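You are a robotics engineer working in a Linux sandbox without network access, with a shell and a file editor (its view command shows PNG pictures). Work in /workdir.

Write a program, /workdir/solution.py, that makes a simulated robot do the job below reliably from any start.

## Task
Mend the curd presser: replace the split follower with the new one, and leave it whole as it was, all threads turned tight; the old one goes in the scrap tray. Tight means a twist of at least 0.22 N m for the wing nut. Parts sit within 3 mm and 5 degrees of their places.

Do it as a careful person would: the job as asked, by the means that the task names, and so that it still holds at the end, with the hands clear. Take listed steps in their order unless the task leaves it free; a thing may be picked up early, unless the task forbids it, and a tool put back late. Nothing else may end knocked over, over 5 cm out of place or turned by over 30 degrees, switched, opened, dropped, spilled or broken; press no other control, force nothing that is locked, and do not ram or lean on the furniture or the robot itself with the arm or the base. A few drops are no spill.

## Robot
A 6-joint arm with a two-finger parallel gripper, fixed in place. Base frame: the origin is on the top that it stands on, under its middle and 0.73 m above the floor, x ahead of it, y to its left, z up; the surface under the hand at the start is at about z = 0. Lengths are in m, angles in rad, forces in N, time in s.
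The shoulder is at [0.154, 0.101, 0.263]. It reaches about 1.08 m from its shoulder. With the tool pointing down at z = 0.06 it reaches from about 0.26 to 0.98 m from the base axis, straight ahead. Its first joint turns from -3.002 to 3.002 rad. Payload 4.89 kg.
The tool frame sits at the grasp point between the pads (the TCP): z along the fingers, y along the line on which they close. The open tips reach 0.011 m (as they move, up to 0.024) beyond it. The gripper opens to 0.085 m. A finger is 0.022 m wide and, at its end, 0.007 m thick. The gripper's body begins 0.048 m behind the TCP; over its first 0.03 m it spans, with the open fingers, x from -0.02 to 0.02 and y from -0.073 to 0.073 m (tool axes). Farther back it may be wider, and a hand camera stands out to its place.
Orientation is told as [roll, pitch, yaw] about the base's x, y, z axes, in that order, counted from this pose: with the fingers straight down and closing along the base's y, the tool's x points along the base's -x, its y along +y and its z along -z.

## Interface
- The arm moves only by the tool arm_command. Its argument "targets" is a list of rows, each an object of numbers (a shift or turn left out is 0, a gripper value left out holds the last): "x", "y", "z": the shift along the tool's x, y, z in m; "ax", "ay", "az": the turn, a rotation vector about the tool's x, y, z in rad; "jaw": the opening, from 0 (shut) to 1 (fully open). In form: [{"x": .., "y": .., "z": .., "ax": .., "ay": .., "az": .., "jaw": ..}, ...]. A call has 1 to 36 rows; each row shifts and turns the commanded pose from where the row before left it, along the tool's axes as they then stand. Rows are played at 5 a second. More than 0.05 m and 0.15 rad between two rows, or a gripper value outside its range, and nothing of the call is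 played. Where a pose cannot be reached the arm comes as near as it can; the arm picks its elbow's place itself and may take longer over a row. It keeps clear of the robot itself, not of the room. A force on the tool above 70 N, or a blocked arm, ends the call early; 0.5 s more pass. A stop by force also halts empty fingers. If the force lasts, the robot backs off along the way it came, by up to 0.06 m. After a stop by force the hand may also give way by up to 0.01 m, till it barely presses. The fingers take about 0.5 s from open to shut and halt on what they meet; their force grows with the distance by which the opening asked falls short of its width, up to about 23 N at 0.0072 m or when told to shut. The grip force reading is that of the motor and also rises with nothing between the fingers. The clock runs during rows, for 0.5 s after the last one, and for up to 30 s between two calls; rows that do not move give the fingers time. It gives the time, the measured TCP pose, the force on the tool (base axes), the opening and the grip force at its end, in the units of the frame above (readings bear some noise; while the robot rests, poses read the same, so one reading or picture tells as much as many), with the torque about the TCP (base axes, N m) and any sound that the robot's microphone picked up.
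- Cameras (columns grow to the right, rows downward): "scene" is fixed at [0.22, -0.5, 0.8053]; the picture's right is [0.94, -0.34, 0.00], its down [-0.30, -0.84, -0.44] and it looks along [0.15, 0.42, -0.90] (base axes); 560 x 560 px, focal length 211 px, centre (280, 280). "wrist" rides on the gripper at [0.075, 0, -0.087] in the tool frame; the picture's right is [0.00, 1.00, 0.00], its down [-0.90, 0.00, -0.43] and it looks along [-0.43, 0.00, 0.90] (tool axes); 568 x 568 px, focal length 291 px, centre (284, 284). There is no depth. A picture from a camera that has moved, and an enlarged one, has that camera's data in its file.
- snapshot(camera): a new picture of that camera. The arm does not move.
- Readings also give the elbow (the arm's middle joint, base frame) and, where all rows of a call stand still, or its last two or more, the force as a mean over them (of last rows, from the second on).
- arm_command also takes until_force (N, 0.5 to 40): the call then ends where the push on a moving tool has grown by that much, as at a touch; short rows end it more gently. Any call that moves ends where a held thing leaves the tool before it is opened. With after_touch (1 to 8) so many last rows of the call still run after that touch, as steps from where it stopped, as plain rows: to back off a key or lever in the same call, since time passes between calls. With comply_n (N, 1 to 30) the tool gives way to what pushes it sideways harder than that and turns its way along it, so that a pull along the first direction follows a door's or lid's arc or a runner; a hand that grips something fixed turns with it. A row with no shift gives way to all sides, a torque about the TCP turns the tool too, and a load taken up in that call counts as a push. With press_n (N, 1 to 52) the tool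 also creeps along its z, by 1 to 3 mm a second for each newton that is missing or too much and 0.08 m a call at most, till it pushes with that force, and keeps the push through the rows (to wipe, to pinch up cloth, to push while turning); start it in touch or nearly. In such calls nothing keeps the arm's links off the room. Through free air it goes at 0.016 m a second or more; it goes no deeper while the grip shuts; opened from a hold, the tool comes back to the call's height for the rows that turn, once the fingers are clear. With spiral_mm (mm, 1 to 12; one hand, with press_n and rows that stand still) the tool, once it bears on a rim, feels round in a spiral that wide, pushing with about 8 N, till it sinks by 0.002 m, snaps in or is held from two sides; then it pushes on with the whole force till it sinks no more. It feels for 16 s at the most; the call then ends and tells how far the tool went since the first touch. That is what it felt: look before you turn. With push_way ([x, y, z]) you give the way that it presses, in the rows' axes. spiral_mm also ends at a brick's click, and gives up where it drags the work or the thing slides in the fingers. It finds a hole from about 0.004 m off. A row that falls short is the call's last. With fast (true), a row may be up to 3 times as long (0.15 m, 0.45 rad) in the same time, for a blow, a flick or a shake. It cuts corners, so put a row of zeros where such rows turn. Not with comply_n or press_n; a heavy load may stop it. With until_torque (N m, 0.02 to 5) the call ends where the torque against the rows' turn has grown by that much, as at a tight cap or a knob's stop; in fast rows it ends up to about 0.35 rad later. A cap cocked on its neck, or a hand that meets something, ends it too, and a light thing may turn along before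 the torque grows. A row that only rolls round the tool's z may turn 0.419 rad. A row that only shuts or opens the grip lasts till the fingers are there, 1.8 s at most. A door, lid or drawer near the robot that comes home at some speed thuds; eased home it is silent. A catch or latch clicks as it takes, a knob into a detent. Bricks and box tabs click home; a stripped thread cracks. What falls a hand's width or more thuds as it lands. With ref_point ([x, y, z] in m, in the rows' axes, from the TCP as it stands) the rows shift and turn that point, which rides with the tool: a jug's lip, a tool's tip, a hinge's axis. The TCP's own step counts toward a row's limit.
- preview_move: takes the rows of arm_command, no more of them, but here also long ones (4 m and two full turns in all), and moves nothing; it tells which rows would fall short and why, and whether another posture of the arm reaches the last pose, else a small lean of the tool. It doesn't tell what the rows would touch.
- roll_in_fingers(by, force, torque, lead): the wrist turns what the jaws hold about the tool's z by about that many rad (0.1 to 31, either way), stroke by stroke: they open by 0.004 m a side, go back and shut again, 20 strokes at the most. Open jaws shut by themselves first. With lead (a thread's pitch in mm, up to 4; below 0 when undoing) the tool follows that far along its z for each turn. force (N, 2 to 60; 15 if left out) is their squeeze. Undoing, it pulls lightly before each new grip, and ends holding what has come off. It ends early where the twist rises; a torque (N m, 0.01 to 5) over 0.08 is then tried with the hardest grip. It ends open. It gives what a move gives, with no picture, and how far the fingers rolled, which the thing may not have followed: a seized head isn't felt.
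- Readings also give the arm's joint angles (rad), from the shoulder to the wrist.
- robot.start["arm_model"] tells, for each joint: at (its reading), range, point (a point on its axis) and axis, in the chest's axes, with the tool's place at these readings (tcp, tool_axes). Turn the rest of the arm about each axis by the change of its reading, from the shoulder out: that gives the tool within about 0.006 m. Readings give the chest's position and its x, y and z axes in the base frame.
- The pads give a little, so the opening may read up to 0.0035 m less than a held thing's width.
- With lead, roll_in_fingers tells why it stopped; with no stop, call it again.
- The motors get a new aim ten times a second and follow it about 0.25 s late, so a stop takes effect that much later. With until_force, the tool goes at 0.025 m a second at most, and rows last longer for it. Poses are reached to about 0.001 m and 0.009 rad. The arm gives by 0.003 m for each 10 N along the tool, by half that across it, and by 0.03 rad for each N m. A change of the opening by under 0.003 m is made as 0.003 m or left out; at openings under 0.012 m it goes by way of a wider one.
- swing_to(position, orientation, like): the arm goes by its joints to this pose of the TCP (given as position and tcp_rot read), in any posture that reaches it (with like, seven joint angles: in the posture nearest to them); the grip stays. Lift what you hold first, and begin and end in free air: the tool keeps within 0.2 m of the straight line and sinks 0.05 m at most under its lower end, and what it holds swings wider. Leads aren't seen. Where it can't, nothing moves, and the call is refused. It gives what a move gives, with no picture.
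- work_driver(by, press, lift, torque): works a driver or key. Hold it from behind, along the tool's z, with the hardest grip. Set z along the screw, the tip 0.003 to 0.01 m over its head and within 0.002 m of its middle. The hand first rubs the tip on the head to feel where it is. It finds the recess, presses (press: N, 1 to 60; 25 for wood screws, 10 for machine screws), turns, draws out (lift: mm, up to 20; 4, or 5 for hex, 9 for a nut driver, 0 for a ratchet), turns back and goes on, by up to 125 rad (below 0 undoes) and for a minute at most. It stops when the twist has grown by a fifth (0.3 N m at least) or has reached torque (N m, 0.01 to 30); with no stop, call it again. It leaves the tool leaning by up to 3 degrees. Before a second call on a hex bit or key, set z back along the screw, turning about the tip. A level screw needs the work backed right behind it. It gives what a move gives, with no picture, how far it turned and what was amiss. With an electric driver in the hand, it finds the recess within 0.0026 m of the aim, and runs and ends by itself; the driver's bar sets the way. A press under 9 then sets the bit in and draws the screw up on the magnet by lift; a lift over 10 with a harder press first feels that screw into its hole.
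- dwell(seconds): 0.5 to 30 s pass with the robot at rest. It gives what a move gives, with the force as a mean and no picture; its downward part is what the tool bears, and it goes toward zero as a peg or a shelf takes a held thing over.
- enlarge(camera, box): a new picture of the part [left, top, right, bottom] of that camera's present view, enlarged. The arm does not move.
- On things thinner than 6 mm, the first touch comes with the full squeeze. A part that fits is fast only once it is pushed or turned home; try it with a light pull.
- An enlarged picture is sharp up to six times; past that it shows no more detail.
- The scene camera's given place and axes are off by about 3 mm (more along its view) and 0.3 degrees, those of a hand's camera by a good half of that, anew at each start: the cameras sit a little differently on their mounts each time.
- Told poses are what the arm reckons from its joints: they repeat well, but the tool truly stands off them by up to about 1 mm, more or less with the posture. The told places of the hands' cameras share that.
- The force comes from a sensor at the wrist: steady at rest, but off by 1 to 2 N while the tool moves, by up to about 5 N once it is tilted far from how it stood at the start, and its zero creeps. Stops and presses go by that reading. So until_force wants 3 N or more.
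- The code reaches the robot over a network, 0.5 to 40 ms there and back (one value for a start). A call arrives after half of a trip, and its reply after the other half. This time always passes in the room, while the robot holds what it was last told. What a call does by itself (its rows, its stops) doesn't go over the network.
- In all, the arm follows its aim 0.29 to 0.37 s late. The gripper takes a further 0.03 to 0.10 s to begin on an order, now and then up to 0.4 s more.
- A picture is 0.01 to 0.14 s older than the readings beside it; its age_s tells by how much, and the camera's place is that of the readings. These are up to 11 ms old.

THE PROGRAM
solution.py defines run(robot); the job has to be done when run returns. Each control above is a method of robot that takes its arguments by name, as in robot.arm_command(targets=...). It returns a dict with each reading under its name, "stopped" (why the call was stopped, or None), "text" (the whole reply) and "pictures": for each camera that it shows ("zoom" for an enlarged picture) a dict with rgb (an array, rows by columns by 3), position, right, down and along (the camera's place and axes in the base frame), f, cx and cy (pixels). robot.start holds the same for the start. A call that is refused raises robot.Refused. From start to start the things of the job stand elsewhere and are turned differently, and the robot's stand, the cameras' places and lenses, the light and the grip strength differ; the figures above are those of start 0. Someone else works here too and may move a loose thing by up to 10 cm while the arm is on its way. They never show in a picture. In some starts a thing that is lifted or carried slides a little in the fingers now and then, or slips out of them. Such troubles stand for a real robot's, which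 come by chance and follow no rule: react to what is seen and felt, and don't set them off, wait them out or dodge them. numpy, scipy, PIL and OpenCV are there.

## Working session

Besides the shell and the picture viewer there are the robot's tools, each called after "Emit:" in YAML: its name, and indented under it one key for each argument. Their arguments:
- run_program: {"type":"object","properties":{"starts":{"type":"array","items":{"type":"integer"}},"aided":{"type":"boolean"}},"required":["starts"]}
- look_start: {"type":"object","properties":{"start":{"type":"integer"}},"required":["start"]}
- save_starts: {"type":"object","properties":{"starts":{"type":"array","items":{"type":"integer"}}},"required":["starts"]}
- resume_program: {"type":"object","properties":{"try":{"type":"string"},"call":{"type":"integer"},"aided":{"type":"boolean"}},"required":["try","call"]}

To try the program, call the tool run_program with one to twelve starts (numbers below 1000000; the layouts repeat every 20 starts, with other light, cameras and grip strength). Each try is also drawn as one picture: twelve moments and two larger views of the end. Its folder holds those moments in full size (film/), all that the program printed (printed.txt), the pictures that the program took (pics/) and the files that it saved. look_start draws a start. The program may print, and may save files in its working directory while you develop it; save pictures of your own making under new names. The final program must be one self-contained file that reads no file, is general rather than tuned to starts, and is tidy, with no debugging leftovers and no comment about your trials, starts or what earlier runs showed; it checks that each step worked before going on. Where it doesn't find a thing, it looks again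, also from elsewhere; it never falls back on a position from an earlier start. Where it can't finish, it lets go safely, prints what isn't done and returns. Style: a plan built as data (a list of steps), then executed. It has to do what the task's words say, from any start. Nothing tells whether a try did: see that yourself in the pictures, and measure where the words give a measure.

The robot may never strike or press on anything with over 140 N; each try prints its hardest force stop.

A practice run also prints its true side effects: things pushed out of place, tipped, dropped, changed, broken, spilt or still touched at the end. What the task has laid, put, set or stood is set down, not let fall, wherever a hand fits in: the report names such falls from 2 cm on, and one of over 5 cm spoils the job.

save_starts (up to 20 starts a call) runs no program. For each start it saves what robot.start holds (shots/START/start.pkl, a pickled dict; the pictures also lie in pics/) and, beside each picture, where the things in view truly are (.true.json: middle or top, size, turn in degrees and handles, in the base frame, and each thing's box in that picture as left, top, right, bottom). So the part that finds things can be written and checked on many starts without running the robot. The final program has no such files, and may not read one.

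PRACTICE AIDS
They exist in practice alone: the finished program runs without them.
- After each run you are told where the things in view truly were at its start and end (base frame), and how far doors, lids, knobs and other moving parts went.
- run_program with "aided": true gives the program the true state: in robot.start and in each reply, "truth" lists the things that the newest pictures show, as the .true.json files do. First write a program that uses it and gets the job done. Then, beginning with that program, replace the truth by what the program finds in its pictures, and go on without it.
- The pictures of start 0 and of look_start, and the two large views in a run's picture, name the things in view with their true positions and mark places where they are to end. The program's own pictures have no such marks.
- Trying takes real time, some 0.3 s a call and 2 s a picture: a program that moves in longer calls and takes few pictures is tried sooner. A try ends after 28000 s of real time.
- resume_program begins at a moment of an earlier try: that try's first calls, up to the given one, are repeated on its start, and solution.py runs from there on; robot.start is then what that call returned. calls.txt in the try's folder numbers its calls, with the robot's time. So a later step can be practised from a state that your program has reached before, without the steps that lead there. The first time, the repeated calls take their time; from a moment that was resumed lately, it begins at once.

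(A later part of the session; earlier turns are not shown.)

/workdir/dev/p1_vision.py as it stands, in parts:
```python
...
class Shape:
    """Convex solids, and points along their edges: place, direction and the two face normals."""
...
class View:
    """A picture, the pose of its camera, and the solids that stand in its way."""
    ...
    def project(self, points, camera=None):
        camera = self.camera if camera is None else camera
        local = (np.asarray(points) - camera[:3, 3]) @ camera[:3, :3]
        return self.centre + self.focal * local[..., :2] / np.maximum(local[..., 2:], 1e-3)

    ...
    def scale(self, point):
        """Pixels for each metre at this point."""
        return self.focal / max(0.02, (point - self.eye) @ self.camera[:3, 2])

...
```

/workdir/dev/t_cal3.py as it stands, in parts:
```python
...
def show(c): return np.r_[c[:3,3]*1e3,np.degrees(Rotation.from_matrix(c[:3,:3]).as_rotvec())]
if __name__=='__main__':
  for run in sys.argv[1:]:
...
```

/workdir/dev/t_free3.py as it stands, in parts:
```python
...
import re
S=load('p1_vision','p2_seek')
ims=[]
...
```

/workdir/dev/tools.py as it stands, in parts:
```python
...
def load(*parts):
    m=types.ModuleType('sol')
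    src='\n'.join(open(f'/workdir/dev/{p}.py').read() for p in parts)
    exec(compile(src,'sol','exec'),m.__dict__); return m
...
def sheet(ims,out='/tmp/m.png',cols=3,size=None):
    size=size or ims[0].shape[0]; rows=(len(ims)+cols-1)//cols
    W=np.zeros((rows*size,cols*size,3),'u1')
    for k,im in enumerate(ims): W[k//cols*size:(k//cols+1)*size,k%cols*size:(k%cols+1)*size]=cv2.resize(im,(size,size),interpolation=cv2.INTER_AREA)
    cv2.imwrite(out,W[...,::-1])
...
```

View /tmp/m.png

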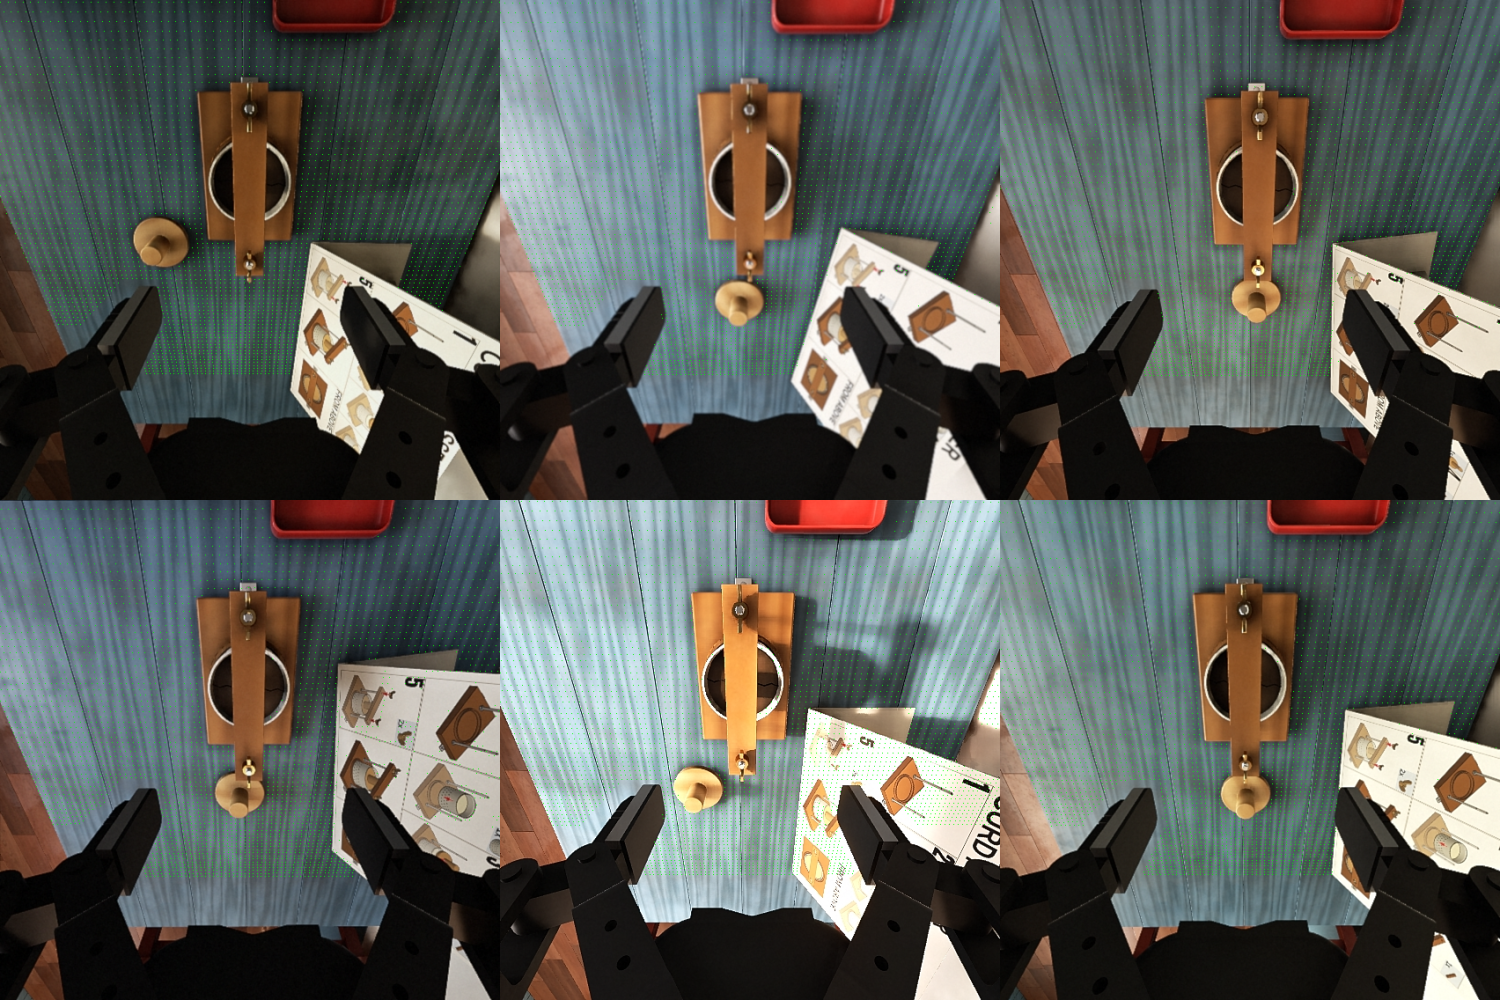

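```bash
cd /workdir; for s in 2 9 7; do echo "== $s"; n=$(grep -n "LANDED" runs/030_start$s/log.txt | tail -1 | cut -d: -f1); tail -n +$n runs/030_start$s/log.txt | grep -v "pause n0\|enlarge\|snapshot\|every row is in reach" | cut -c1-210 | head -60; done
```

```text
== 2
   LANDED 1 [('wing nut', [-104, -92, 9], 'tilt', 90), ('wing nut', [85, 0, 166], 'tilt', 0)]
123 t198.7 move.travel.move n8 p 157.0 -506.2 259.2 r -2 -3 -2122 j7 0.48 F[-0.6, -1.0, 0.4] Tz0.02 g72.8  
124 t199.5 move.travel.move n1 p 157.0 -506.2 259.5 r 0 -4 -2124 j7 0.48 F[-0.7, -0.9, 0.5] Tz0.02 g72.8  
##   it slipped from the fingers
125 t200.5 grasp.approach.jaws n1 p 157.0 -506.2 259.5 r 0 -4 -2124 j7 0.48 F[-0.7, -1.1, 0.5] Tz0.03 g51.6  
126 t201.9 lookouts.travel.move n4 p 157.0 -506.2 259.3 r 0 -3 -1642 j7 -0.00 F[-0.8, -0.9, 0.9] Tz0.02 g51.6  
   FIT9 nut search.sight.best_fit s0.47 of21 (176.9 -513.5 33.0 y-5.4 p-19.0 r92.0)  TRUE [108, -466] z-7 y-154.0 t90
   FIT10 nut search.sight.best_fit s0.64 of20 (112.8 -476.5 9.0 y-154.4 p19.0 r92.0)  TRUE [108, -466] z-7 y-154.0 t90
   FIT11 nut find.view_at.best_fit s0.58 of1 (112.6 -475.8 9.0 y-153.8 p19.0 r92.0)  TRUE [108, -466] z-7 y-154.0 t90
   FIT12 nut search.sight.best_fit s0.82 of25 (112.4 -475.7 9.0 y-155.3 p-19.0 r92.0)  TRUE [108, -466] z-7 y-154.0 t90
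134 t211.5 approach.travel.move n11 p 110.1 -469.5 259.0 r -2 -5 -185 j7 -1.57 F[-0.5, -1.1, 0.4] Tz-0.02 g51.6  
135 t213.3 approach.travel.move n6 p 110.0 -469.2 47.0 r 0 -5 -187 j7 -1.57 F[-0.6, -1.2, 0.3] Tz0.02 g51.6  
   FIT13 nut approach.view_at.best_fit s0.86 of1 (111.8 -474.8 9.0 y-154.0 p-19.0 r92.0)  TRUE [108, -466] z-7 y-154.0 t90
138 t216.4 rescue.rise.move n6 p 110.0 -469.3 259.8 r -2 -5 -187 j7 -1.57 F[-0.5, -0.7, -0.5] Tz-0.02 g51.6  
139 preview_move rescue.can_descend.reaches would fall short: row 1, 2, 3 (row 1: the arm would meet the robot's body; short by 0.004 m and 0.122 rad; another posture of the arm reaches the last
140 preview_move rescue.can_descend.reaches would fall short: row 2, 3, 4 (row 2: the arm would meet the robot's body; short by 0.022 m and 0.419 rad; no clear posture reaches the last pose from
141 preview_move rescue.can_descend.reaches would fall short: row 1, 2, 3, 4 (row 1: the arm would meet the robot's body; short by 0.01 m and 0.192 rad; no clear posture reaches the last pose fr
142 preview_move rescue.can_descend.reaches would fall short: row 4, 5, 6, 7 (row 4: the arm would meet the robot's body; short by 0.007 m and 0.506 rad; no clear posture reaches the last pose f
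143 preview_move rescue.can_descend.reaches would fall short: row 1, 2, 3 (row 1: the arm would meet the robot's body; short by 0.007 m and 0.14 rad; no clear posture reaches the last pose from 
146 t218.5 free_places.travel.move n6 p 201.2 -569.2 419.4 r -1 -3 -523 j7 -1.03 F[-0.6, -0.3, -0.2] Tz0.0 g51.6  
149 preview_move aside.free_place.reaches would fall short: row 4, 5, 6, 7 (row 4: the arm would meet the robot's body; short by 0.058 m and 0.698 rad; another posture of the arm reaches the l
152 t221.4 rescue.travel.move n6 p 106.1 -463.2 258.7 r -3 -6 -714 j7 -1.05 F[-0.5, -1.2, -0.1] Tz0.01 g51.6  
153 t223.0 rescue.settle.move n5 p 106.8 -463.5 67.7 r -4 -2 -712 j7 -1.05 F[-0.4, -0.7, 0.7] Tz0.01 g51.6  
154 t223.8 rescue.settle.move n1 p 106.8 -463.4 67.9 r -5 -3 -712 j7 -1.05 F[-0.4, -0.8, 0.5] Tz0.0 g51.6  
155 t224.6 rescue.settle.move n1 p 105.4 -462.8 67.6 r -5 -3 -712 j7 -1.05 F[-0.9, -1.0, 0.4] Tz0.0 g51.6  
156 t228.4 grasp.rescue.feel n16{'until_force': 5} p 105.5 -463.0 23.1 r -5 -3 -712 j7 -1.05 F[-0.7, -0.8, 0.8] Tz0.01 g51.6  
157 t230.1 grasp.rescue.jaws n1 p 105.3 -463.5 24.0 r -5 -2 -714 j7 -1.05 F[-0.7, -1.6, 2.4] Tz0.0 g10.8  
158 t231.1 grasp.rescue.move n2 p 105.3 -462.9 68.4 r 0 -2 -714 j7 -1.05 F[-0.7, -1.2, 0.1] Tz0.0 g10.8  
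159 t233.3 travel.rise.move n8 p 105.2 -462.2 261.2 r 0 0 -714 j7 -1.05 F[-0.8, -0.6, -0.1] Tz-0.01 g10.8  
161 t236.8 set_down.travel.move n14 p 29.7 -569.1 260.9 r -4 1048 -1574 j7 -0.10 F[-1.3, -0.7, -0.1] Tz-0.19 g10.8  
162 t239.2 set_down.travel.move n9 p 29.6 -569.5 47.2 r -4 1049 -1573 j7 -0.10 F[-1.3, -1.3, 0.2] Tz-0.18 g10.8  
163 t243.8 rescue.set_down.feel n25{'until_force': 4} p 29.4 -570.1 21.1 r -2 1049 -1573 j7 -0.10 F[-0.6, -1.2, 0.1] Tz-0.08 g10.8 stopped in row 21: the force on the tool changed by as much as was asked; the c
165 t246.0 set_down.release.jaws n1 p 29.4 -570.2 21.1 r -2 1049 -1573 j7 -0.10 F[-0.5, -1.4, -0.2] Tz-0.06 g50.8  
166 t247.1 grasp.rescue.move n2 p 29.0 -608.5 43.6 r -4 1049 -1573 j7 -0.10 F[-0.1, -0.6, -0.8] Tz-0.07 g50.8  
167 t249.0 rescue.rise.move n6 p 29.6 -608.9 261.0 r -4 1047 -1572 j7 -0.10 F[-0.5, -0.6, -0.4] Tz-0.13 g50.8  
168 t249.8 grasp.approach.jaws n1 p 29.7 -608.9 260.5 r -3 1049 -1573 j7 -0.10 F[-0.6, -0.9, -0.5] Tz-0.14 g50.8  
170 t252.3 lookouts.travel.move n9 p 24.1 -563.6 261.2 r -2 2 -1702 j7 -0.17 F[0.0, -0.8, 0.1] Tz0.0 g50.8  
   FIT14 nut search.sight.best_fit s0.79 of19 (46.0 -542.5 13.6 y54.5 p0.0 r125.0)  TRUE [53, -547] z-6 y54.0 t125
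   FIT15 nut find.view_at.best_fit s0.97 of1 (46.0 -542.4 13.6 y53.8 p0.0 r125.0)  TRUE [53, -547] z-6 y54.0 t125
178 t257.6 approach.travel.move n8 p 50.6 -546.0 260.2 r 0 2 -658 j7 -1.18 F[-0.7, -0.3, 0.5] Tz0.01 g50.8  
179 t259.4 approach.travel.move n6 p 50.3 -546.0 51.2 r 0 2 -660 j7 -1.18 F[-0.8, -0.5, 0.0] Tz0.0 g50.8  
   FIT16 nut approach.view_at.best_fit s0.89 of1 (45.4 -541.5 13.6 y53.8 p0.0 r125.0)  TRUE [53, -547] z-6 y54.0 t125
182 t262.3 rescue.rise.move n6 p 50.5 -545.6 260.1 r -2 2 -660 j7 -1.18 F[-1.2, -0.6, 0.1] Tz0.0 g50.8  
185 t264.2 free_places.travel.move n6 p 200.2 -569.9 419.9 r -3 2 -529 j7 -1.03 F[-0.2, -0.2, -0.3] Tz-0.01 g50.8  
188 preview_move aside.free_place.reaches would fall short: row 4, 5, 6, 7 (row 4: the arm would meet the robot's body; short by 0.042 m and 0.489 rad; another posture of the arm reaches the l
189 preview_move aside.free_place.reaches would fall short: row 4, 5, 7 (row 4: the arm would meet the robot's body; short by 0.025 m and 0.279 rad; another posture of the arm reaches the last
192 t270.7 rescue.travel.move n24 p 53.5 -547.5 259.3 r 4 4 2508 j7 1.94 F[-0.5, -0.8, 0.7] Tz0.0 g50.8  
193 t272.4 rescue.settle.move n5 p 53.5 -547.8 67.5 r 2 3 2510 j7 1.94 F[-0.8, -1.2, 0.6] Tz0.01 g50.8  
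194 t276.2 grasp.rescue.feel n16{'until_force': 5} p 53.3 -548.2 23.2 r 2 3 2510 j7 1.94 F[-0.6, 0.0, 0.2] Tz0.02 g50.8  
195 t277.8 grasp.rescue.jaws n1 p 53.3 -548.3 23.2 r 2 3 2510 j7 1.94 F[-0.7, 0.2, 0.3] Tz0.02 g42.0  
196 t278.9 grasp.rescue.move n2 p 53.4 -547.6 68.3 r 0 3 2510 j7 1.94 F[-0.4, -0.7, -0.3] Tz-0.03 g42.0  
197 t281.1 travel.rise.move n8 p 53.4 -547.6 259.8 r 0 2 2510 j7 1.94 F[-0.1, 0.0, -0.6] Tz-0.04 g42.0  
198 preview_move set_down.travel.reaches would fall short: row 1, 2 (row 1: the arm would meet the robot's body; short by 0.04 m and 0.279 rad; another posture of the arm reaches the last pos
199 t282.7 swing.rise.move n5 p 53.3 -547.5 359.9 r 0 3 2510 j7 1.94 F[-0.4, -0.3, -0.4] Tz0.0 g42.0  
REFUSED swing_to it found no way there; nothing moved
201 t288.1 free_places.travel.move n24 p 200.1 -569.8 419.5 r -1 2 -529 j7 -1.03 F[-1.3, -0.4, -0.4] Tz-0.01 g42.0  
206 t291.8 set_down.travel.move n10 p 29.6 -570.2 259.7 r 2 -2 0 j7 -1.86 F[-0.1, -0.6, 0.7] Tz0.0 g42.0  
207 t294.2 set_down.travel.move n9 p 30.0 -570.5 45.8 r -1 2 -2 j7 -1.86 F[-0.4, -0.1, 0.0] Tz0.0 g42.0  
208 t298.4 give_up.set_down.feel n25{'until_force': 4} p 29.7 -570.4 23.0 r -1 2 -2 j7 -1.86 F[-0.6, -0.8, 0.1] Tz0.01 g42.0 stopped in row 18: the force on the tool changed by as much as was asked; the command
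210 t300.4 set_down.release.jaws n1 p 29.7 -570.4 23.0 r -1 0 -2 j7 -1.86 F[-0.6, -0.9, 0.1] Tz0.0 g51.2  
== 9
   LANDED 1 [('cross bar', [0, 0, 147], 'tilt', 0)]
268 t398.7 move.travel.move n12 p 209.4 -548.5 259.6 r 0 5 -1576 j7 0.03 F[-0.2, -0.8, 0.1] Tz0.0 g72.5  
269 t399.5 move.travel.move n1 p 209.4 -548.4 259.8 r 0 3 -1578 j7 0.04 F[-0.3, -0.5, 0.2] Tz0.0 g72.5  
##   it slipped from the fingers
270 t400.6 grasp.approach.jaws n1 p 209.4 -548.4 259.7 r 0 4 -1569 j7 0.03 F[-0.3, -0.5, 0.5] Tz-0.01 g64.4  
271 t401.4 lookouts.travel.move n1 p 209.4 -548.3 259.8 r 4 -4 -1543 j7 -0.00 F[-0.5, -0.7, -0.1] Tz0.02 g64.4  
   FIT18 bar search.sight.best_fit s0.55 of10 (177.0 -579.9 42.0 y86.7 p0.0 r90.0)  TRUE [250, -520] z138 y-90.0 t0
   FIT19 bar find.view_at.best_fit s0.39 of1 (177.2 -580.1 42.0 y86.6 p0.0 r90.0)  TRUE [250, -520] z138 y-90.0 t0
   FIT20 bar search.sight.best_fit s0.48 of10 (195.0 -589.4 24.0 y89.8 p0.0 r0.0)  TRUE [250, -520] z138 y-90.0 t0
   FIT21 bar search.sight.best_fit s0.53 of10 (195.7 -568.6 42.0 y-93.6 p0.0 r90.0)  TRUE [250, -520] z138 y-90.0 t0
   FIT22 bar find.view_at.best_fit s0.33 of1 (196.3 -569.3 42.0 y-93.8 p0.0 r90.0)  TRUE [250, -520] z138 y-90.0 t0
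   FIT23 bar search.sight.best_fit s0.47 of12 (195.1 -588.9 24.0 y89.9 p0.0 r0.0)  TRUE [250, -520] z138 y-90.0 t0
   FIT24 bar search.sight.best_fit s0.50 of9 (198.1 -518.2 24.0 y89.9 p0.0 r0.0)  TRUE [250, -520] z138 y-90.0 t0
278 t411.3 lookouts.travel.move n12 p 209.5 -547.8 359.8 r -5 -2 26 j7 -1.57 F[-0.2, -0.5, 0.0] Tz0.0 g64.4  
   FIT25 bar search.sight.best_fit s0.66 of10 (175.2 -519.6 42.0 y89.5 p0.0 r90.0)  TRUE [250, -520] z138 y-90.0 t0
   FIT26 bar find.view_at.best_fit s0.49 of1 (173.6 -519.0 42.0 y89.3 p0.0 r90.0)  TRUE [250, -520] z138 y-90.0 t0
   FIT27 bar search.sight.best_fit s0.54 of10 (191.0 -526.3 42.0 y-90.2 p0.0 r90.0)  TRUE [250, -520] z138 y-90.0 t0
   FIT28 bar search.sight.best_fit s0.61 of9 (174.6 -553.2 42.0 y91.1 p0.0 r90.0)  TRUE [250, -520] z138 y-90.0 t0
   FIT29 bar find.view_at.best_fit s0.40 of1 (173.8 -553.1 42.0 y90.6 p0.0 r90.0)  TRUE [250, -520] z138 y-90.0 t0
   FIT30 bar search.sight.best_fit s0.55 of11 (191.5 -519.0 42.0 y-90.4 p0.0 r90.0)  TRUE [250, -520] z138 y-90.0 t0
   FIT31 bar search.sight.best_fit s0.61 of9 (192.7 -518.4 42.0 y-91.0 p0.0 r90.0)  TRUE [250, -520] z138 y-90.0 t0
   FIT32 bar find.view_at.best_fit s0.49 of1 (191.7 -519.1 42.0 y-90.7 p-0.0 r90.0)  TRUE [250, -520] z138 y-90.0 t0
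   FIT33 bar search.sight.best_fit s0.54 of10 (173.2 -526.2 42.0 y89.7 p0.0 r90.0)  TRUE [250, -520] z138 y-90.0 t0
287 t425.9 lookouts.travel.move n23 p 209.6 -548.0 359.4 r -2 -3 -3108 j7 1.57 F[-0.4, -0.3, -0.1] Tz0.0 g64.4  
   FIT34 bar search.sight.best_fit s0.46 of9 (202.7 -519.0 42.0 y-90.0 p0.0 r90.0)  TRUE [250, -520] z138 y-90.0 t0
   FIT35 bar search.sight.best_fit s0.56 of10 (303.5 -470.1 42.0 y90.2 p0.0 r90.0)  TRUE [250, -520] z138 y-90.0 t0
   FIT36 bar find.view_at.best_fit s0.40 of1 (303.6 -470.1 42.0 y89.9 p0.0 r90.0)  TRUE [250, -520] z138 y-90.0 t0
   FIT37 bar search.sight.best_fit s0.43 of12 (305.3 -461.6 24.0 y90.1 p0.0 r0.0)  TRUE [250, -520] z138 y-90.0 t0
   FIT38 bar search.sight.best_fit s0.48 of9 (303.6 -519.5 42.0 y90.0 p0.0 r90.0)  TRUE [250, -520] z138 y-90.0 t0
293 t434.6 lookouts.travel.move n15 p 459.8 -547.6 359.3 r -2 2 -1136 j7 -0.00 F[-0.7, -0.5, 0.0] Tz0.02 g64.4  
   FIT39 bar search.sight.best_fit s0.33 of4 (168.5 -568.5 42.0 y90.0 p0.0 r90.0)  TRUE [250, -520] z138 y-90.0 t0
   FIT40 bar search.sight.best_fit s0.47 of10 (327.8 -577.1 42.0 y-91.8 p0.0 r90.0)  TRUE [250, -520] z138 y-90.0 t0
   FIT41 bar search.sight.best_fit s0.49 of10 (489.3 -718.8 18.0 y110.9 p0.0 r90.0)  TRUE [250, -520] z138 y-90.0 t0
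297 t439.9 lookouts.travel.move n7 p 334.4 -331.0 359.0 r 2 -3 -1196 j7 -0.00 F[-0.6, -0.6, 0.5] Tz0.02 g64.4  
   FIT42 bar search.sight.best_fit s0.51 of10 (235.8 -577.9 24.0 y90.4 p0.0 r0.0)  TRUE [250, -520] z138 y-90.0 t0
   FIT43 bar find.view_at.best_fit none of 1
   FIT44 bar search.sight.best_fit s0.43 of4 (201.6 -578.6 24.0 y89.8 p0.0 r0.0)  TRUE [250, -520] z138 y-90.0 t0
   FIT45 bar search.sight.best_fit s0.76 of10 (323.5 -501.2 42.0 y-90.0 p0.0 r90.0)  TRUE [250, -520] z138 y-90.0 t0
   FIT46 bar find.view_at.best_fit s0.66 of1 (323.5 -502.2 42.0 y-90.3 p0.0 r90.0)  TRUE [250, -520] z138 y-90.0 t0
   FIT47 bar search.sight.best_fit s0.66 of11 (305.5 -502.2 42.0 y89.7 p0.0 r90.0)  TRUE [250, -520] z138 y-90.0 t0
306 t449.1 approach.travel.move n13 p 315.1 -501.5 259.1 r -4 2 -2916 j7 1.57 F[-0.5, 0.0, 0.3] Tz-0.02 g64.4  
307 t450.7 approach.travel.move n5 p 314.8 -502.0 89.0 r -4 2 -2914 j7 1.57 F[0.0, -0.5, 0.1] Tz0.01 g64.4  
   FIT48 bar approach.view_at.best_fit s0.38 of1 (325.7 -504.1 42.0 y-90.1 p0.0 r90.0)  TRUE [250, -520] z138 y-90.0 t0
   FIT49 bar search.sight.best_fit s0.60 of10 (314.6 -523.9 24.0 y89.8 p0.0 r0.0)  TRUE [250, -520] z138 y-90.0 t0
310 t454.4 lookouts.rise.move n5 p 314.7 -501.6 259.8 r -2 2 -2914 j7 1.57 F[-0.3, -0.5, -0.3] Tz0.0 g64.4  
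311 t457.4 lookouts.travel.move n12 p 323.7 -502.0 259.6 r 0 0 -1323 j7 -0.00 F[0.0, -0.7, 0.1] Tz0.03 g64.4  
   FIT50 bar search.sight.best_fit s0.61 of10 (305.2 -468.7 42.0 y90.0 p0.0 r90.0)  TRUE [250, -520] z138 y-90.0 t0
   FIT51 bar find.view_at.best_fit s0.50 of1 (305.2 -467.0 42.0 y89.7 p0.0 r90.0)  TRUE [250, -520] z138 y-90.0 t0
   FIT52 bar search.sight.best_fit s0.57 of12 (305.4 -459.2 42.0 y89.5 p0.0 r90.0)  TRUE [250, -520] z138 y-90.0 t0
   FIT53 bar search.sight.best_fit s0.60 of9 (323.1 -516.8 42.0 y-90.3 p0.0 r90.0)  TRUE [250, -520] z138 y-90.0 t0
   FIT54 bar find.view_at.best_fit s0.50 of1 (323.0 -516.6 42.0 y-90.1 p0.0 r90.0)  TRUE [250, -520] z138 y-90.0 t0
   FIT55 bar search.sight.best_fit s0.53 of12 (306.2 -515.1 24.0 y89.9 p0.0 r0.0)  TRUE [250, -520] z138 y-90.0 t0
   FIT56 bar search.sight.best_fit s0.57 of7 (306.2 -515.2 24.0 y89.9 p0.0 r0.0)  TRUE [250, -520] z138 y-90.0 t0
   FIT57 bar find.view_at.best_fit s0.52 of1 (306.2 -515.1 24.0 y89.9 p0.0 r0.0)  TRUE [250, -520] z138 y-90.0 t0
   FIT58 bar search.sight.best_fit s0.52 of10 (306.2 -515.1 24.0 y89.9 p0.0 r0.0)  TRUE [250, -520] z138 y-90.0 t0
320 t469.1 lookouts.travel.move n12 p 323.7 -501.7 358.7 r 0 -1 246 j7 -1.57 F[-0.3, 0.1, -0.6] Tz-0.01 g64.4  
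   FIT59 bar search.sight.best_fit s0.62 of10 (292.5 -521.4 24.0 y90.1 p0.0 r0.0)  TRUE [250, -520] z138 y-90.0 t0
   FIT60 bar find.view_at.best_fit s0.36 of1 (291.9 -521.3 24.0 y90.1 p0.0 r0.0)  TRUE [250, -520] z138 y-90.0 t0
   FIT61 bar search.sight.best_fit s0.40 of11 (303.8 -521.3 24.0 y89.8 p0.0 r0.0)  TRUE [250, -520] z138 y-90.0 t0
   FIT62 bar search.sight.best_fit s0.53 of10 (318.8 -516.9 42.0 y-90.4 p0.0 r90.0)  TRUE [250, -520] z138 y-90.0 t0
== 7
   LANDED 2 [('cross bar', [18, -135, 9], 'tilt', 180)]
393 t519.0 move.travel.move n11 p 225.5 -561.4 259.3 r 0 5 -1572 j7 0.06 F[0.1, 0.3, 0.3] Tz0.02 g71.9  
##   it slipped from the fingers
394 t520.0 grasp.approach.jaws n1 p 225.5 -561.7 259.2 r 0 5 -1574 j7 0.06 F[-0.1, 0.4, -0.1] Tz0.02 g64.0  
395 t520.8 lookouts.travel.move n1 p 225.5 -561.7 259.1 r 0 5 -1518 j7 0.00 F[0.1, -0.2, 0.0] Tz0.0 g64.0  
   FIT42 bar search.sight.best_fit s0.43 of5 (196.0 -560.0 24.0 y90.1 p0.0 r0.0)  TRUE [115, -538] z0 y-94.0 t180
   FIT43 bar search.sight.best_fit s0.87 of1 (115.4 -537.8 -0.0 y85.8 p0.0 r0.0)  TRUE [115, -538] z0 y-94.0 t180
   FIT44 bar find.view_at.best_fit s0.87 of1 (115.5 -537.9 -0.0 y85.8 p0.0 r0.0)  TRUE [115, -538] z0 y-94.0 t180
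402 t525.0 approach.travel.move n3 p 116.0 -538.2 259.0 r 7 2 -1637 j7 -0.08 F[0.0, 0.0, -0.1] Tz0.0 g64.0  
403 t526.4 approach.travel.move n4 p 116.0 -537.2 107.0 r 4 4 -1637 j7 -0.08 F[0.2, 0.6, 0.1] Tz0.0 g64.0  
   FIT45 bar approach.view_at.best_fit s0.84 of1 (115.1 -538.1 -0.0 y85.9 p0.0 r0.0)  TRUE [115, -538] z0 y-94.0 t180
406 t529.0 rescue.rise.move n4 p 116.5 -538.4 259.4 r 4 2 -1637 j7 -0.08 F[-0.4, 0.2, -0.3] Tz-0.02 g64.0  
409 t531.3 free_places.travel.move n8 p 249.8 -520.9 419.4 r 2 -2 -527 j7 -0.94 F[-0.5, -0.1, -0.1] Tz-0.03 g64.0  
414 t537.1 rescue.travel.move n20 p 115.1 -538.3 258.9 r -7 3 3067 j7 1.50 F[0.2, 0.8, 1.2] Tz0.01 g64.0  
415 t538.7 rescue.settle.move n5 p 115.9 -537.8 67.1 r -7 2 3068 j7 1.50 F[-0.3, 0.1, -0.4] Tz0.04 g64.0  
416 t539.6 rescue.settle.move n1 p 115.0 -538.1 67.4 r -5 2 3068 j7 1.49 F[-0.1, 1.1, 0.0] Tz0.01 g64.0  
417 t542.8 grasp.rescue.feel n15{'until_force': 5} p 115.1 -538.7 36.2 r -5 2 3068 j7 1.50 F[0.1, 0.7, 1.6] Tz0.02 g64.5 stopped in row 13: the force on the tool changed by as much as was asked; the commanded p
419 t545.0 grasp.rescue.jaws n1 p 114.6 -539.1 41.9 r 3 0 3068 j7 1.49 F[0.0, 1.5, 15.9] Tz-0.01 g0.0  
420 t546.9 grasp.rescue.jaws n1 p 114.6 -539.0 41.3 r 0 0 3068 j7 1.49 F[0.1, 0.3, 0.4] Tz0.01 g63.6  
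421 t547.9 grasp.rescue.move n2 p 115.3 -537.9 80.7 r 0 0 3068 j7 1.50 F[0.0, 0.2, -0.2] Tz-0.01 g63.6  
422 t549.5 rescue.rise.move n5 p 115.0 -538.2 260.3 r 0 0 3068 j7 1.50 F[-0.5, -0.3, -0.6] Tz-0.01 g63.6  
423 t550.3 grasp.approach.jaws n1 p 115.1 -538.5 259.8 r -2 0 3068 j7 1.50 F[-0.3, -0.5, -0.4] Tz0.0 g63.6  
424 t553.2 lookouts.travel.move n11 p 115.1 -538.3 259.4 r 0 0 -1719 j7 0.00 F[0.3, 0.7, -0.7] Tz-0.01 g63.6  
   FIT46 bar search.sight.best_fit s0.80 of10 (114.3 -545.7 0.0 y85.8 p0.0 r0.0)  TRUE [115, -546] z0 y-94.0 t180
   FIT47 bar find.view_at.best_fit s0.82 of1 (114.3 -545.7 0.0 y85.8 p0.0 r0.0)  TRUE [115, -546] z0 y-94.0 t180
430 t557.3 approach.travel.move n4 p 114.5 -545.5 107.7 r 5 3 -1647 j7 -0.07 F[-0.1, -0.3, 0.2] Tz0.01 g63.6  
   FIT48 bar approach.view_at.best_fit s0.84 of1 (114.3 -546.0 0.0 y85.7 p0.0 r0.0)  TRUE [115, -546] z0 y-94.0 t180
433 t559.9 rescue.rise.move n4 p 114.0 -545.7 260.4 r 0 5 -1641 j7 -0.08 F[-0.3, 0.1, 0.5] Tz-0.02 g63.6  
436 t562.2 free_places.travel.move n8 p 249.2 -521.4 420.2 r 4 0 -524 j7 -0.94 F[-0.8, 0.5, 0.2] Tz-0.02 g63.6  
441 t568.1 rescue.travel.move n20 p 114.1 -546.8 259.7 r -9 5 3068 j7 1.49 F[-0.1, 0.2, 0.7] Tz0.0 g63.6  
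442 t569.7 rescue.settle.move n5 p 114.5 -546.2 67.5 r -9 3 3072 j7 1.49 F[-0.2, 0.3, -0.2] Tz0.03 g63.6  
443 t573.0 grasp.rescue.feel n16{'until_force': 5} p 114.6 -545.6 36.3 r -5 3 3072 j7 1.49 F[0.5, 0.4, 1.6] Tz0.04 g64.0 stopped in row 14: the force on the tool changed by as much as was asked; the commanded p
445 t575.5 grasp.rescue.jaws n1 p 113.9 -546.1 41.8 r 2 0 3072 j7 1.49 F[0.4, 2.3, 15.5] Tz-0.01 g0.0  
446 t577.3 grasp.rescue.jaws n1 p 113.9 -545.9 41.7 r -2 0 3072 j7 1.49 F[0.5, 0.0, 0.0] Tz0.0 g64.5  
447 t578.4 grasp.rescue.move n2 p 114.1 -545.9 81.2 r 0 0 3072 j7 1.49 F[-0.4, 0.9, -0.1] Tz-0.03 g64.5  
448 t580.0 rescue.rise.move n5 p 114.4 -545.8 259.5 r -2 0 3072 j7 1.49 F[0.3, 1.2, 0.1] Tz0.0 g64.5  
449 t580.8 grasp.approach.jaws n1 p 114.4 -546.1 259.2 r -2 0 3072 j7 1.49 F[0.0, 0.9, -0.1] Tz0.0 g64.5  
450 t583.6 lookouts.travel.move n11 p 113.9 -546.5 259.0 r 0 0 -1714 j7 -0.01 F[0.3, 0.0, 0.3] Tz0.0 g64.5  
   FIT49 bar search.sight.best_fit s0.78 of6 (114.3 -543.5 0.0 y85.7 p0.0 r0.0)  TRUE [114, -543] z0 y-94.0 t180
   FIT50 bar find.view_at.best_fit s0.80 of1 (114.3 -543.6 0.0 y85.7 p0.0 r0.0)  TRUE [114, -543] z0 y-94.0 t180
456 t587.7 approach.travel.move n4 p 114.2 -544.0 107.7 r 5 4 -1646 j7 -0.08 F[-0.4, 0.2, -0.2] Tz0.01 g64.5  
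   FIT51 bar approach.view_at.best_fit s0.84 of1 (114.1 -543.4 0.0 y85.7 p0.0 r0.0)  TRUE [114, -543] z0 y-94.0 t180
459 t590.2 rescue.rise.move n4 p 114.1 -543.1 259.8 r 5 2 -1646 j7 -0.08 F[0.3, 0.0, -0.2] Tz0.02 g64.5  
462 t592.8 free_places.travel.move n9 p 249.2 -520.6 420.2 r 2 0 -525 j7 -0.94 F[0.5, 0.3, 0.0] Tz0.0 g64.5  
467 t598.6 rescue.travel.move n20 p 114.1 -543.9 259.6 r -5 5 3070 j7 1.49 F[0.1, 0.6, 1.0] Tz0.02 g64.5  
468 t600.2 rescue.settle.move n5 p 113.9 -543.0 67.7 r -5 5 3072 j7 1.49 F[-0.1, 0.7, 0.5] Tz-0.01 g64.5  
469 t603.4 grasp.rescue.feel n15{'until_force': 5} p 113.9 -543.6 35.8 r -4 5 3072 j7 1.49 F[-0.4, 0.8, 2.3] Tz-0.01 g64.5 stopped in row 13: the force on the tool changed by as much as was asked; the commanded
471 t606.1 grasp.rescue.jaws n1 p 114.3 -543.4 42.0 r 2 5 3072 j7 1.49 F[-0.2, 1.1, 14.5] Tz-0.01 g0.0  
472 t608.5 grasp.rescue.jaws n1 p 114.4 -543.1 42.0 r 2 5 3072 j7 1.49 F[-0.2, 0.4, 0.0] Tz-0.01 g64.5  
473 t609.6 grasp.rescue.move n2 p 114.2 -543.1 80.8 r -5 0 3072 j7 1.49 F[0.2, 0.3, -0.9] Tz-0.03 g64.5  
474 t611.2 rescue.rise.move n5 p 114.3 -543.0 259.9 r -5 0 3072 j7 1.49 F[0.1, 0.4, -0.3] Tz-0.01 g64.5  
475 t612.0 grasp.approach.jaws n1 p 114.2 -543.3 259.6 r -7 0 3072 j7 1.49 F[0.3, 0.3, -0.4] Tz-0.01 g64.5  
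476 t614.9 lookouts.travel.move n11 p 113.9 -543.3 259.4 r 2 5 -1716 j7 -0.00 F[-0.4, 0.6, -0.6] Tz0.02 g64.5  
   FIT52 bar search.sight.best_fit s0.69 of10 (131.4 -573.2 0.0 y85.4 p0.0 r0.0)  TRUE [130, -592] z0 y-94.0 t180
   FIT53 bar find.view_at.best_fit s0.63 of1 (131.3 -573.8 0.0 y85.4 p0.0 r0.0)  TRUE [130, -592] z0 y-94.0 t180
   FIT54 bar search.sight.best_fit s0.86 of1 (129.9 -592.1 0.0 y85.4 p0.0 r0.0)  TRUE [130, -592] z0 y-94.0 t180
483 t618.7 approach.travel.move n2 p 129.6 -592.7 259.9 r -1 7 -1653 j7 -0.03 F[-0.3, 0.0, -0.2] Tz0.01 g64.5  
484 t620.6 approach.travel.move n6 p 129.8 -591.4 47.0 r 0 7 -1653 j7 -0.03 F[-0.3, -0.3, 0.3] Tz0.0 g64.5  
   FIT55 bar approach.view_at.best_fit s0.91 of1 (129.8 -592.2 -0.0 y85.4 p0.0 r0.0)  TRUE [130, -592] z0 y-94.0 t180
487 t623.5 rescue.rise.move n6 p 129.7 -592.7 260.4 r 0 3 -1652 j7 -0.03 F[0.1, 0.4, -0.4] Tz0.0 g64.5  
```

```bash
cd /workdir; tail -12 runs/030_start9/log.txt | cut -c1-260; for s in 6 8 10 ; do echo "== $s"; n=$(grep -n "LANDED" runs/030_start$s/log.txt | tail -1 | cut -d: -f1); tail -n +$n runs/030_start$s/log.txt | grep "FIT\|fall short" | cut -c1-150 | head -9; done
```

```text
437 enlarge view_at.look.picture 
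   FIT154 bar find.view_at.best_fit s0.54 of1 (195.0 -543.8 42.0 y-90.1 p0.0 r90.0)  TRUE [249, -521] z138 y-90.0 t0
   FIT155 bar search.sight.best_fit s0.66 of12 (177.0 -524.5 42.0 y89.9 p0.0 r90.0)  TRUE [249, -521] z138 y-90.0 t0
438 preview_move approach.can_descend.reaches every row is in reach
439 preview_move approach.travel.reaches every row is in reach
440 t621.7 approach.travel.move n17 p 185.6 -525.0 257.8 r -5 -2 777 j7 -2.37 F[-0.8, -0.8, -0.2] Tz0.01 g64.4  
441 t623.4 approach.travel.move n4 p 185.6 -525.7 126.9 r -9 -2 773 j7 -2.36 F[-1.3, -0.5, 0.9] Tz0.01 g64.4 stopped in row 4: the force on the tool passed its limit at 70 N (the readings are from af 
442 t624.4 travel.move.pause n0 p 185.6 -525.8 127.1 r -3 -7 775 j7 -2.36 F[-0.9, -0.2, 0.9] Tz0.03 g64.4  
443 t625.2 give_up.jaws n1 p 185.6 -525.8 127.1 r -3 -7 775 j7 -2.36 F[-0.6, -0.3, 1.0] Tz0.03 g64.4  
444 t627.0 give_up.rise.move n6 p 186.4 -527.0 359.5 r -2 -5 775 j7 -2.36 F[-0.5, -0.5, 0.0] Tz-0.01 g64.4  
## Could not lay the cross bar aside: the arm was stopped on its way.
## Not done: lay the cross bar aside; put the split follower in the scrap tray; put the new follower in the mould; put the cross bar on the studs; put the far nut on its stud; screw the far nut down; put the near nut on its stud.
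== 6
   FIT9 nut search.sight.best_fit s0.82 of19 (516.5 102.4 13.6 y-162.7 p0.0 r125.0)  TRUE [514, 110] z-6 y-165.0 t125
   FIT10 nut find.view_at.best_fit s0.95 of1 (516.3 102.0 13.6 y-164.4 p0.0 r125.0)  TRUE [514, 110] z-6 y-165.0 t125
   FIT11 nut approach.view_at.best_fit s0.97 of1 (516.3 101.9 13.6 y-164.8 p0.0 r125.0)  TRUE [514, 110] z-6 y-165.0 t125
== 8
   FIT76 follower search.sight.best_fit s0.47 of11 (283.5 -581.3 73.2 y-47.5 p0.0 r121.0)  TRUE [288, -702] z-1 y-36.0 t2
   FIT77 follower search.sight.best_fit s0.88 of1 (287.9 -703.6 0.0 y1.7 p0.0 r0.0)  TRUE [288, -702] z-1 y-36.0 t2
   FIT78 follower find.view_at.best_fit s0.68 of1 (287.9 -702.7 0.0 y5.9 p0.0 r0.0)  TRUE [288, -702] z-1 y-36.0 t2
   FIT79 follower search.sight.best_fit s0.71 of11 (287.9 -702.7 0.0 y-17.5 p0.0 r0.0)  TRUE [288, -702] z-1 y-36.0 t2
   FIT80 follower approach.view_at.best_fit s0.44 of1 (288.3 -701.9 -0.0 y-18.1 p0.0 r0.0)  TRUE [288, -702] z-1 y-36.0 t2
   FIT81 follower search.sight.best_fit s0.49 of10 (296.5 -726.5 49.2 y-175.6 p0.0 r121.0)  TRUE [288, -702] z-1 y-36.0 t2
   FIT82 follower search.sight.best_fit s0.93 of1 (287.9 -701.9 0.0 y2.6 p0.0 r0.0)  TRUE [288, -702] z-1 y-36.0 t2
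   FIT83 follower find.view_at.best_fit s0.74 of1 (288.0 -701.6 0.0 y-17.1 p0.0 r0.0)  TRUE [288, -702] z-1 y-36.0 t2
   FIT84 follower search.sight.best_fit s0.77 of11 (288.1 -701.6 0.0 y-14.0 p0.0 r0.0)  TRUE [288, -702] z-1 y-36.0 t2
== 10
   FIT68 bar search.sight.best_fit s0.29 of4 (196.3 -618.9 42.0 y109.6 p-0.0 r90.0)  TRUE [77, -601] z0 y-102.0 t22
   FIT69 bar search.sight.best_fit s0.53 of8 (175.6 -552.9 42.0 y90.2 p0.0 r90.0)  TRUE [77, -601] z0 y-102.0 t22
   FIT70 bar find.view_at.best_fit s0.55 of1 (175.7 -552.9 42.0 y90.2 p0.0 r90.0)  TRUE [77, -601] z0 y-102.0 t22
   FIT71 bar search.sight.best_fit s0.68 of10 (193.5 -520.2 42.0 y-89.7 p0.0 r90.0)  TRUE [77, -601] z0 y-102.0 t22
   FIT72 bar approach.view_at.best_fit s0.20 of1 (193.4 -520.8 42.0 y-89.7 p0.0 r90.0)  TRUE [77, -601] z0 y-102.0 t22
   FIT73 bar search.sight.best_fit s0.45 of11 (196.9 -517.4 24.0 y90.2 p0.0 r0.0)  TRUE [77, -601] z0 y-102.0 t22
   FIT74 bar search.sight.best_fit s0.50 of7 (194.3 -516.6 24.0 y90.3 p0.0 r0.0)  TRUE [77, -601] z0 y-102.0 t22
   FIT75 bar search.sight.best_fit s0.48 of9 (177.3 -506.0 42.0 y90.3 p0.0 r90.0)  TRUE [77, -601] z0 y-102.0 t22
   FIT76 bar search.sight.best_fit s0.50 of9 (194.3 -516.6 24.0 y90.3 p0.0 r0.0)  TRUE [77, -601] z0 y-102.0 t22
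```

```bash
cd /workdir/dev; cat > t_drops.py <<'EOF'
from tools import *
def load_drop(S,path):
    d=pickle.load(open(path,'rb')); views=[]
    for v in d['views']:
        pic=dict(rgb=cv2.imdecode(v['png'],1)[...,::-1].copy(),f=v['focal'],cx=v['centre'][0]+0.5,cy=v['centre'][1]+0.5)
        views.append(S.View(pic,v['camera'],S.Shape(v['solids'])))
    return d,views
def landed(d):
    L=[t for t in d['truth'] if (d['kind']!='follower' or t['name']==d['name'])]
    known=[p for n,(p,h) in d['snap']['parts'].items() if n!=d['name'] and p is not None and d['kind'] in n]
    L=[t for t in L if all(np.linalg.norm(np.array(t['centre'][:2])-p[:2,3])>0.01 for p in known)] or L
    return L[0] if L else None
if __name__=='__main__':
    S=load('p1_vision','p2_seek'); ims=[]
    for a in sys.argv[1:]:
        r,rest=a.split('/'); s,n=rest.split('#')
        d,views=load_drop(S,f'/workdir/runs/{r}_start{s}/drop_{n}.pkl'); t=landed(d); v=views[1]
        c=v.project(np.array(t['centre'])); h=int(0.14*v.scale(np.array(t['centre'])))
        im=cv2.warpAffine(v.rgb.astype('u1'),np.array([[200/h,0,200-c[0]*200/h],[0,200/h,200-c[1]*200/h]]),(400,400),flags=cv2.INTER_CUBIC)
        cv2.putText(im,a,(4,16),0,0.5,(255,255,0),1); ims.append(im)
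    sheet(ims,cols=min(4,len(ims)))
EOF
python3 t_drops.py 030/6#1 030/8#2 030/11#1 030/10#2 030/7#2 030/1#1 030/5#2 030/2#1
```

```text
(no output)
```

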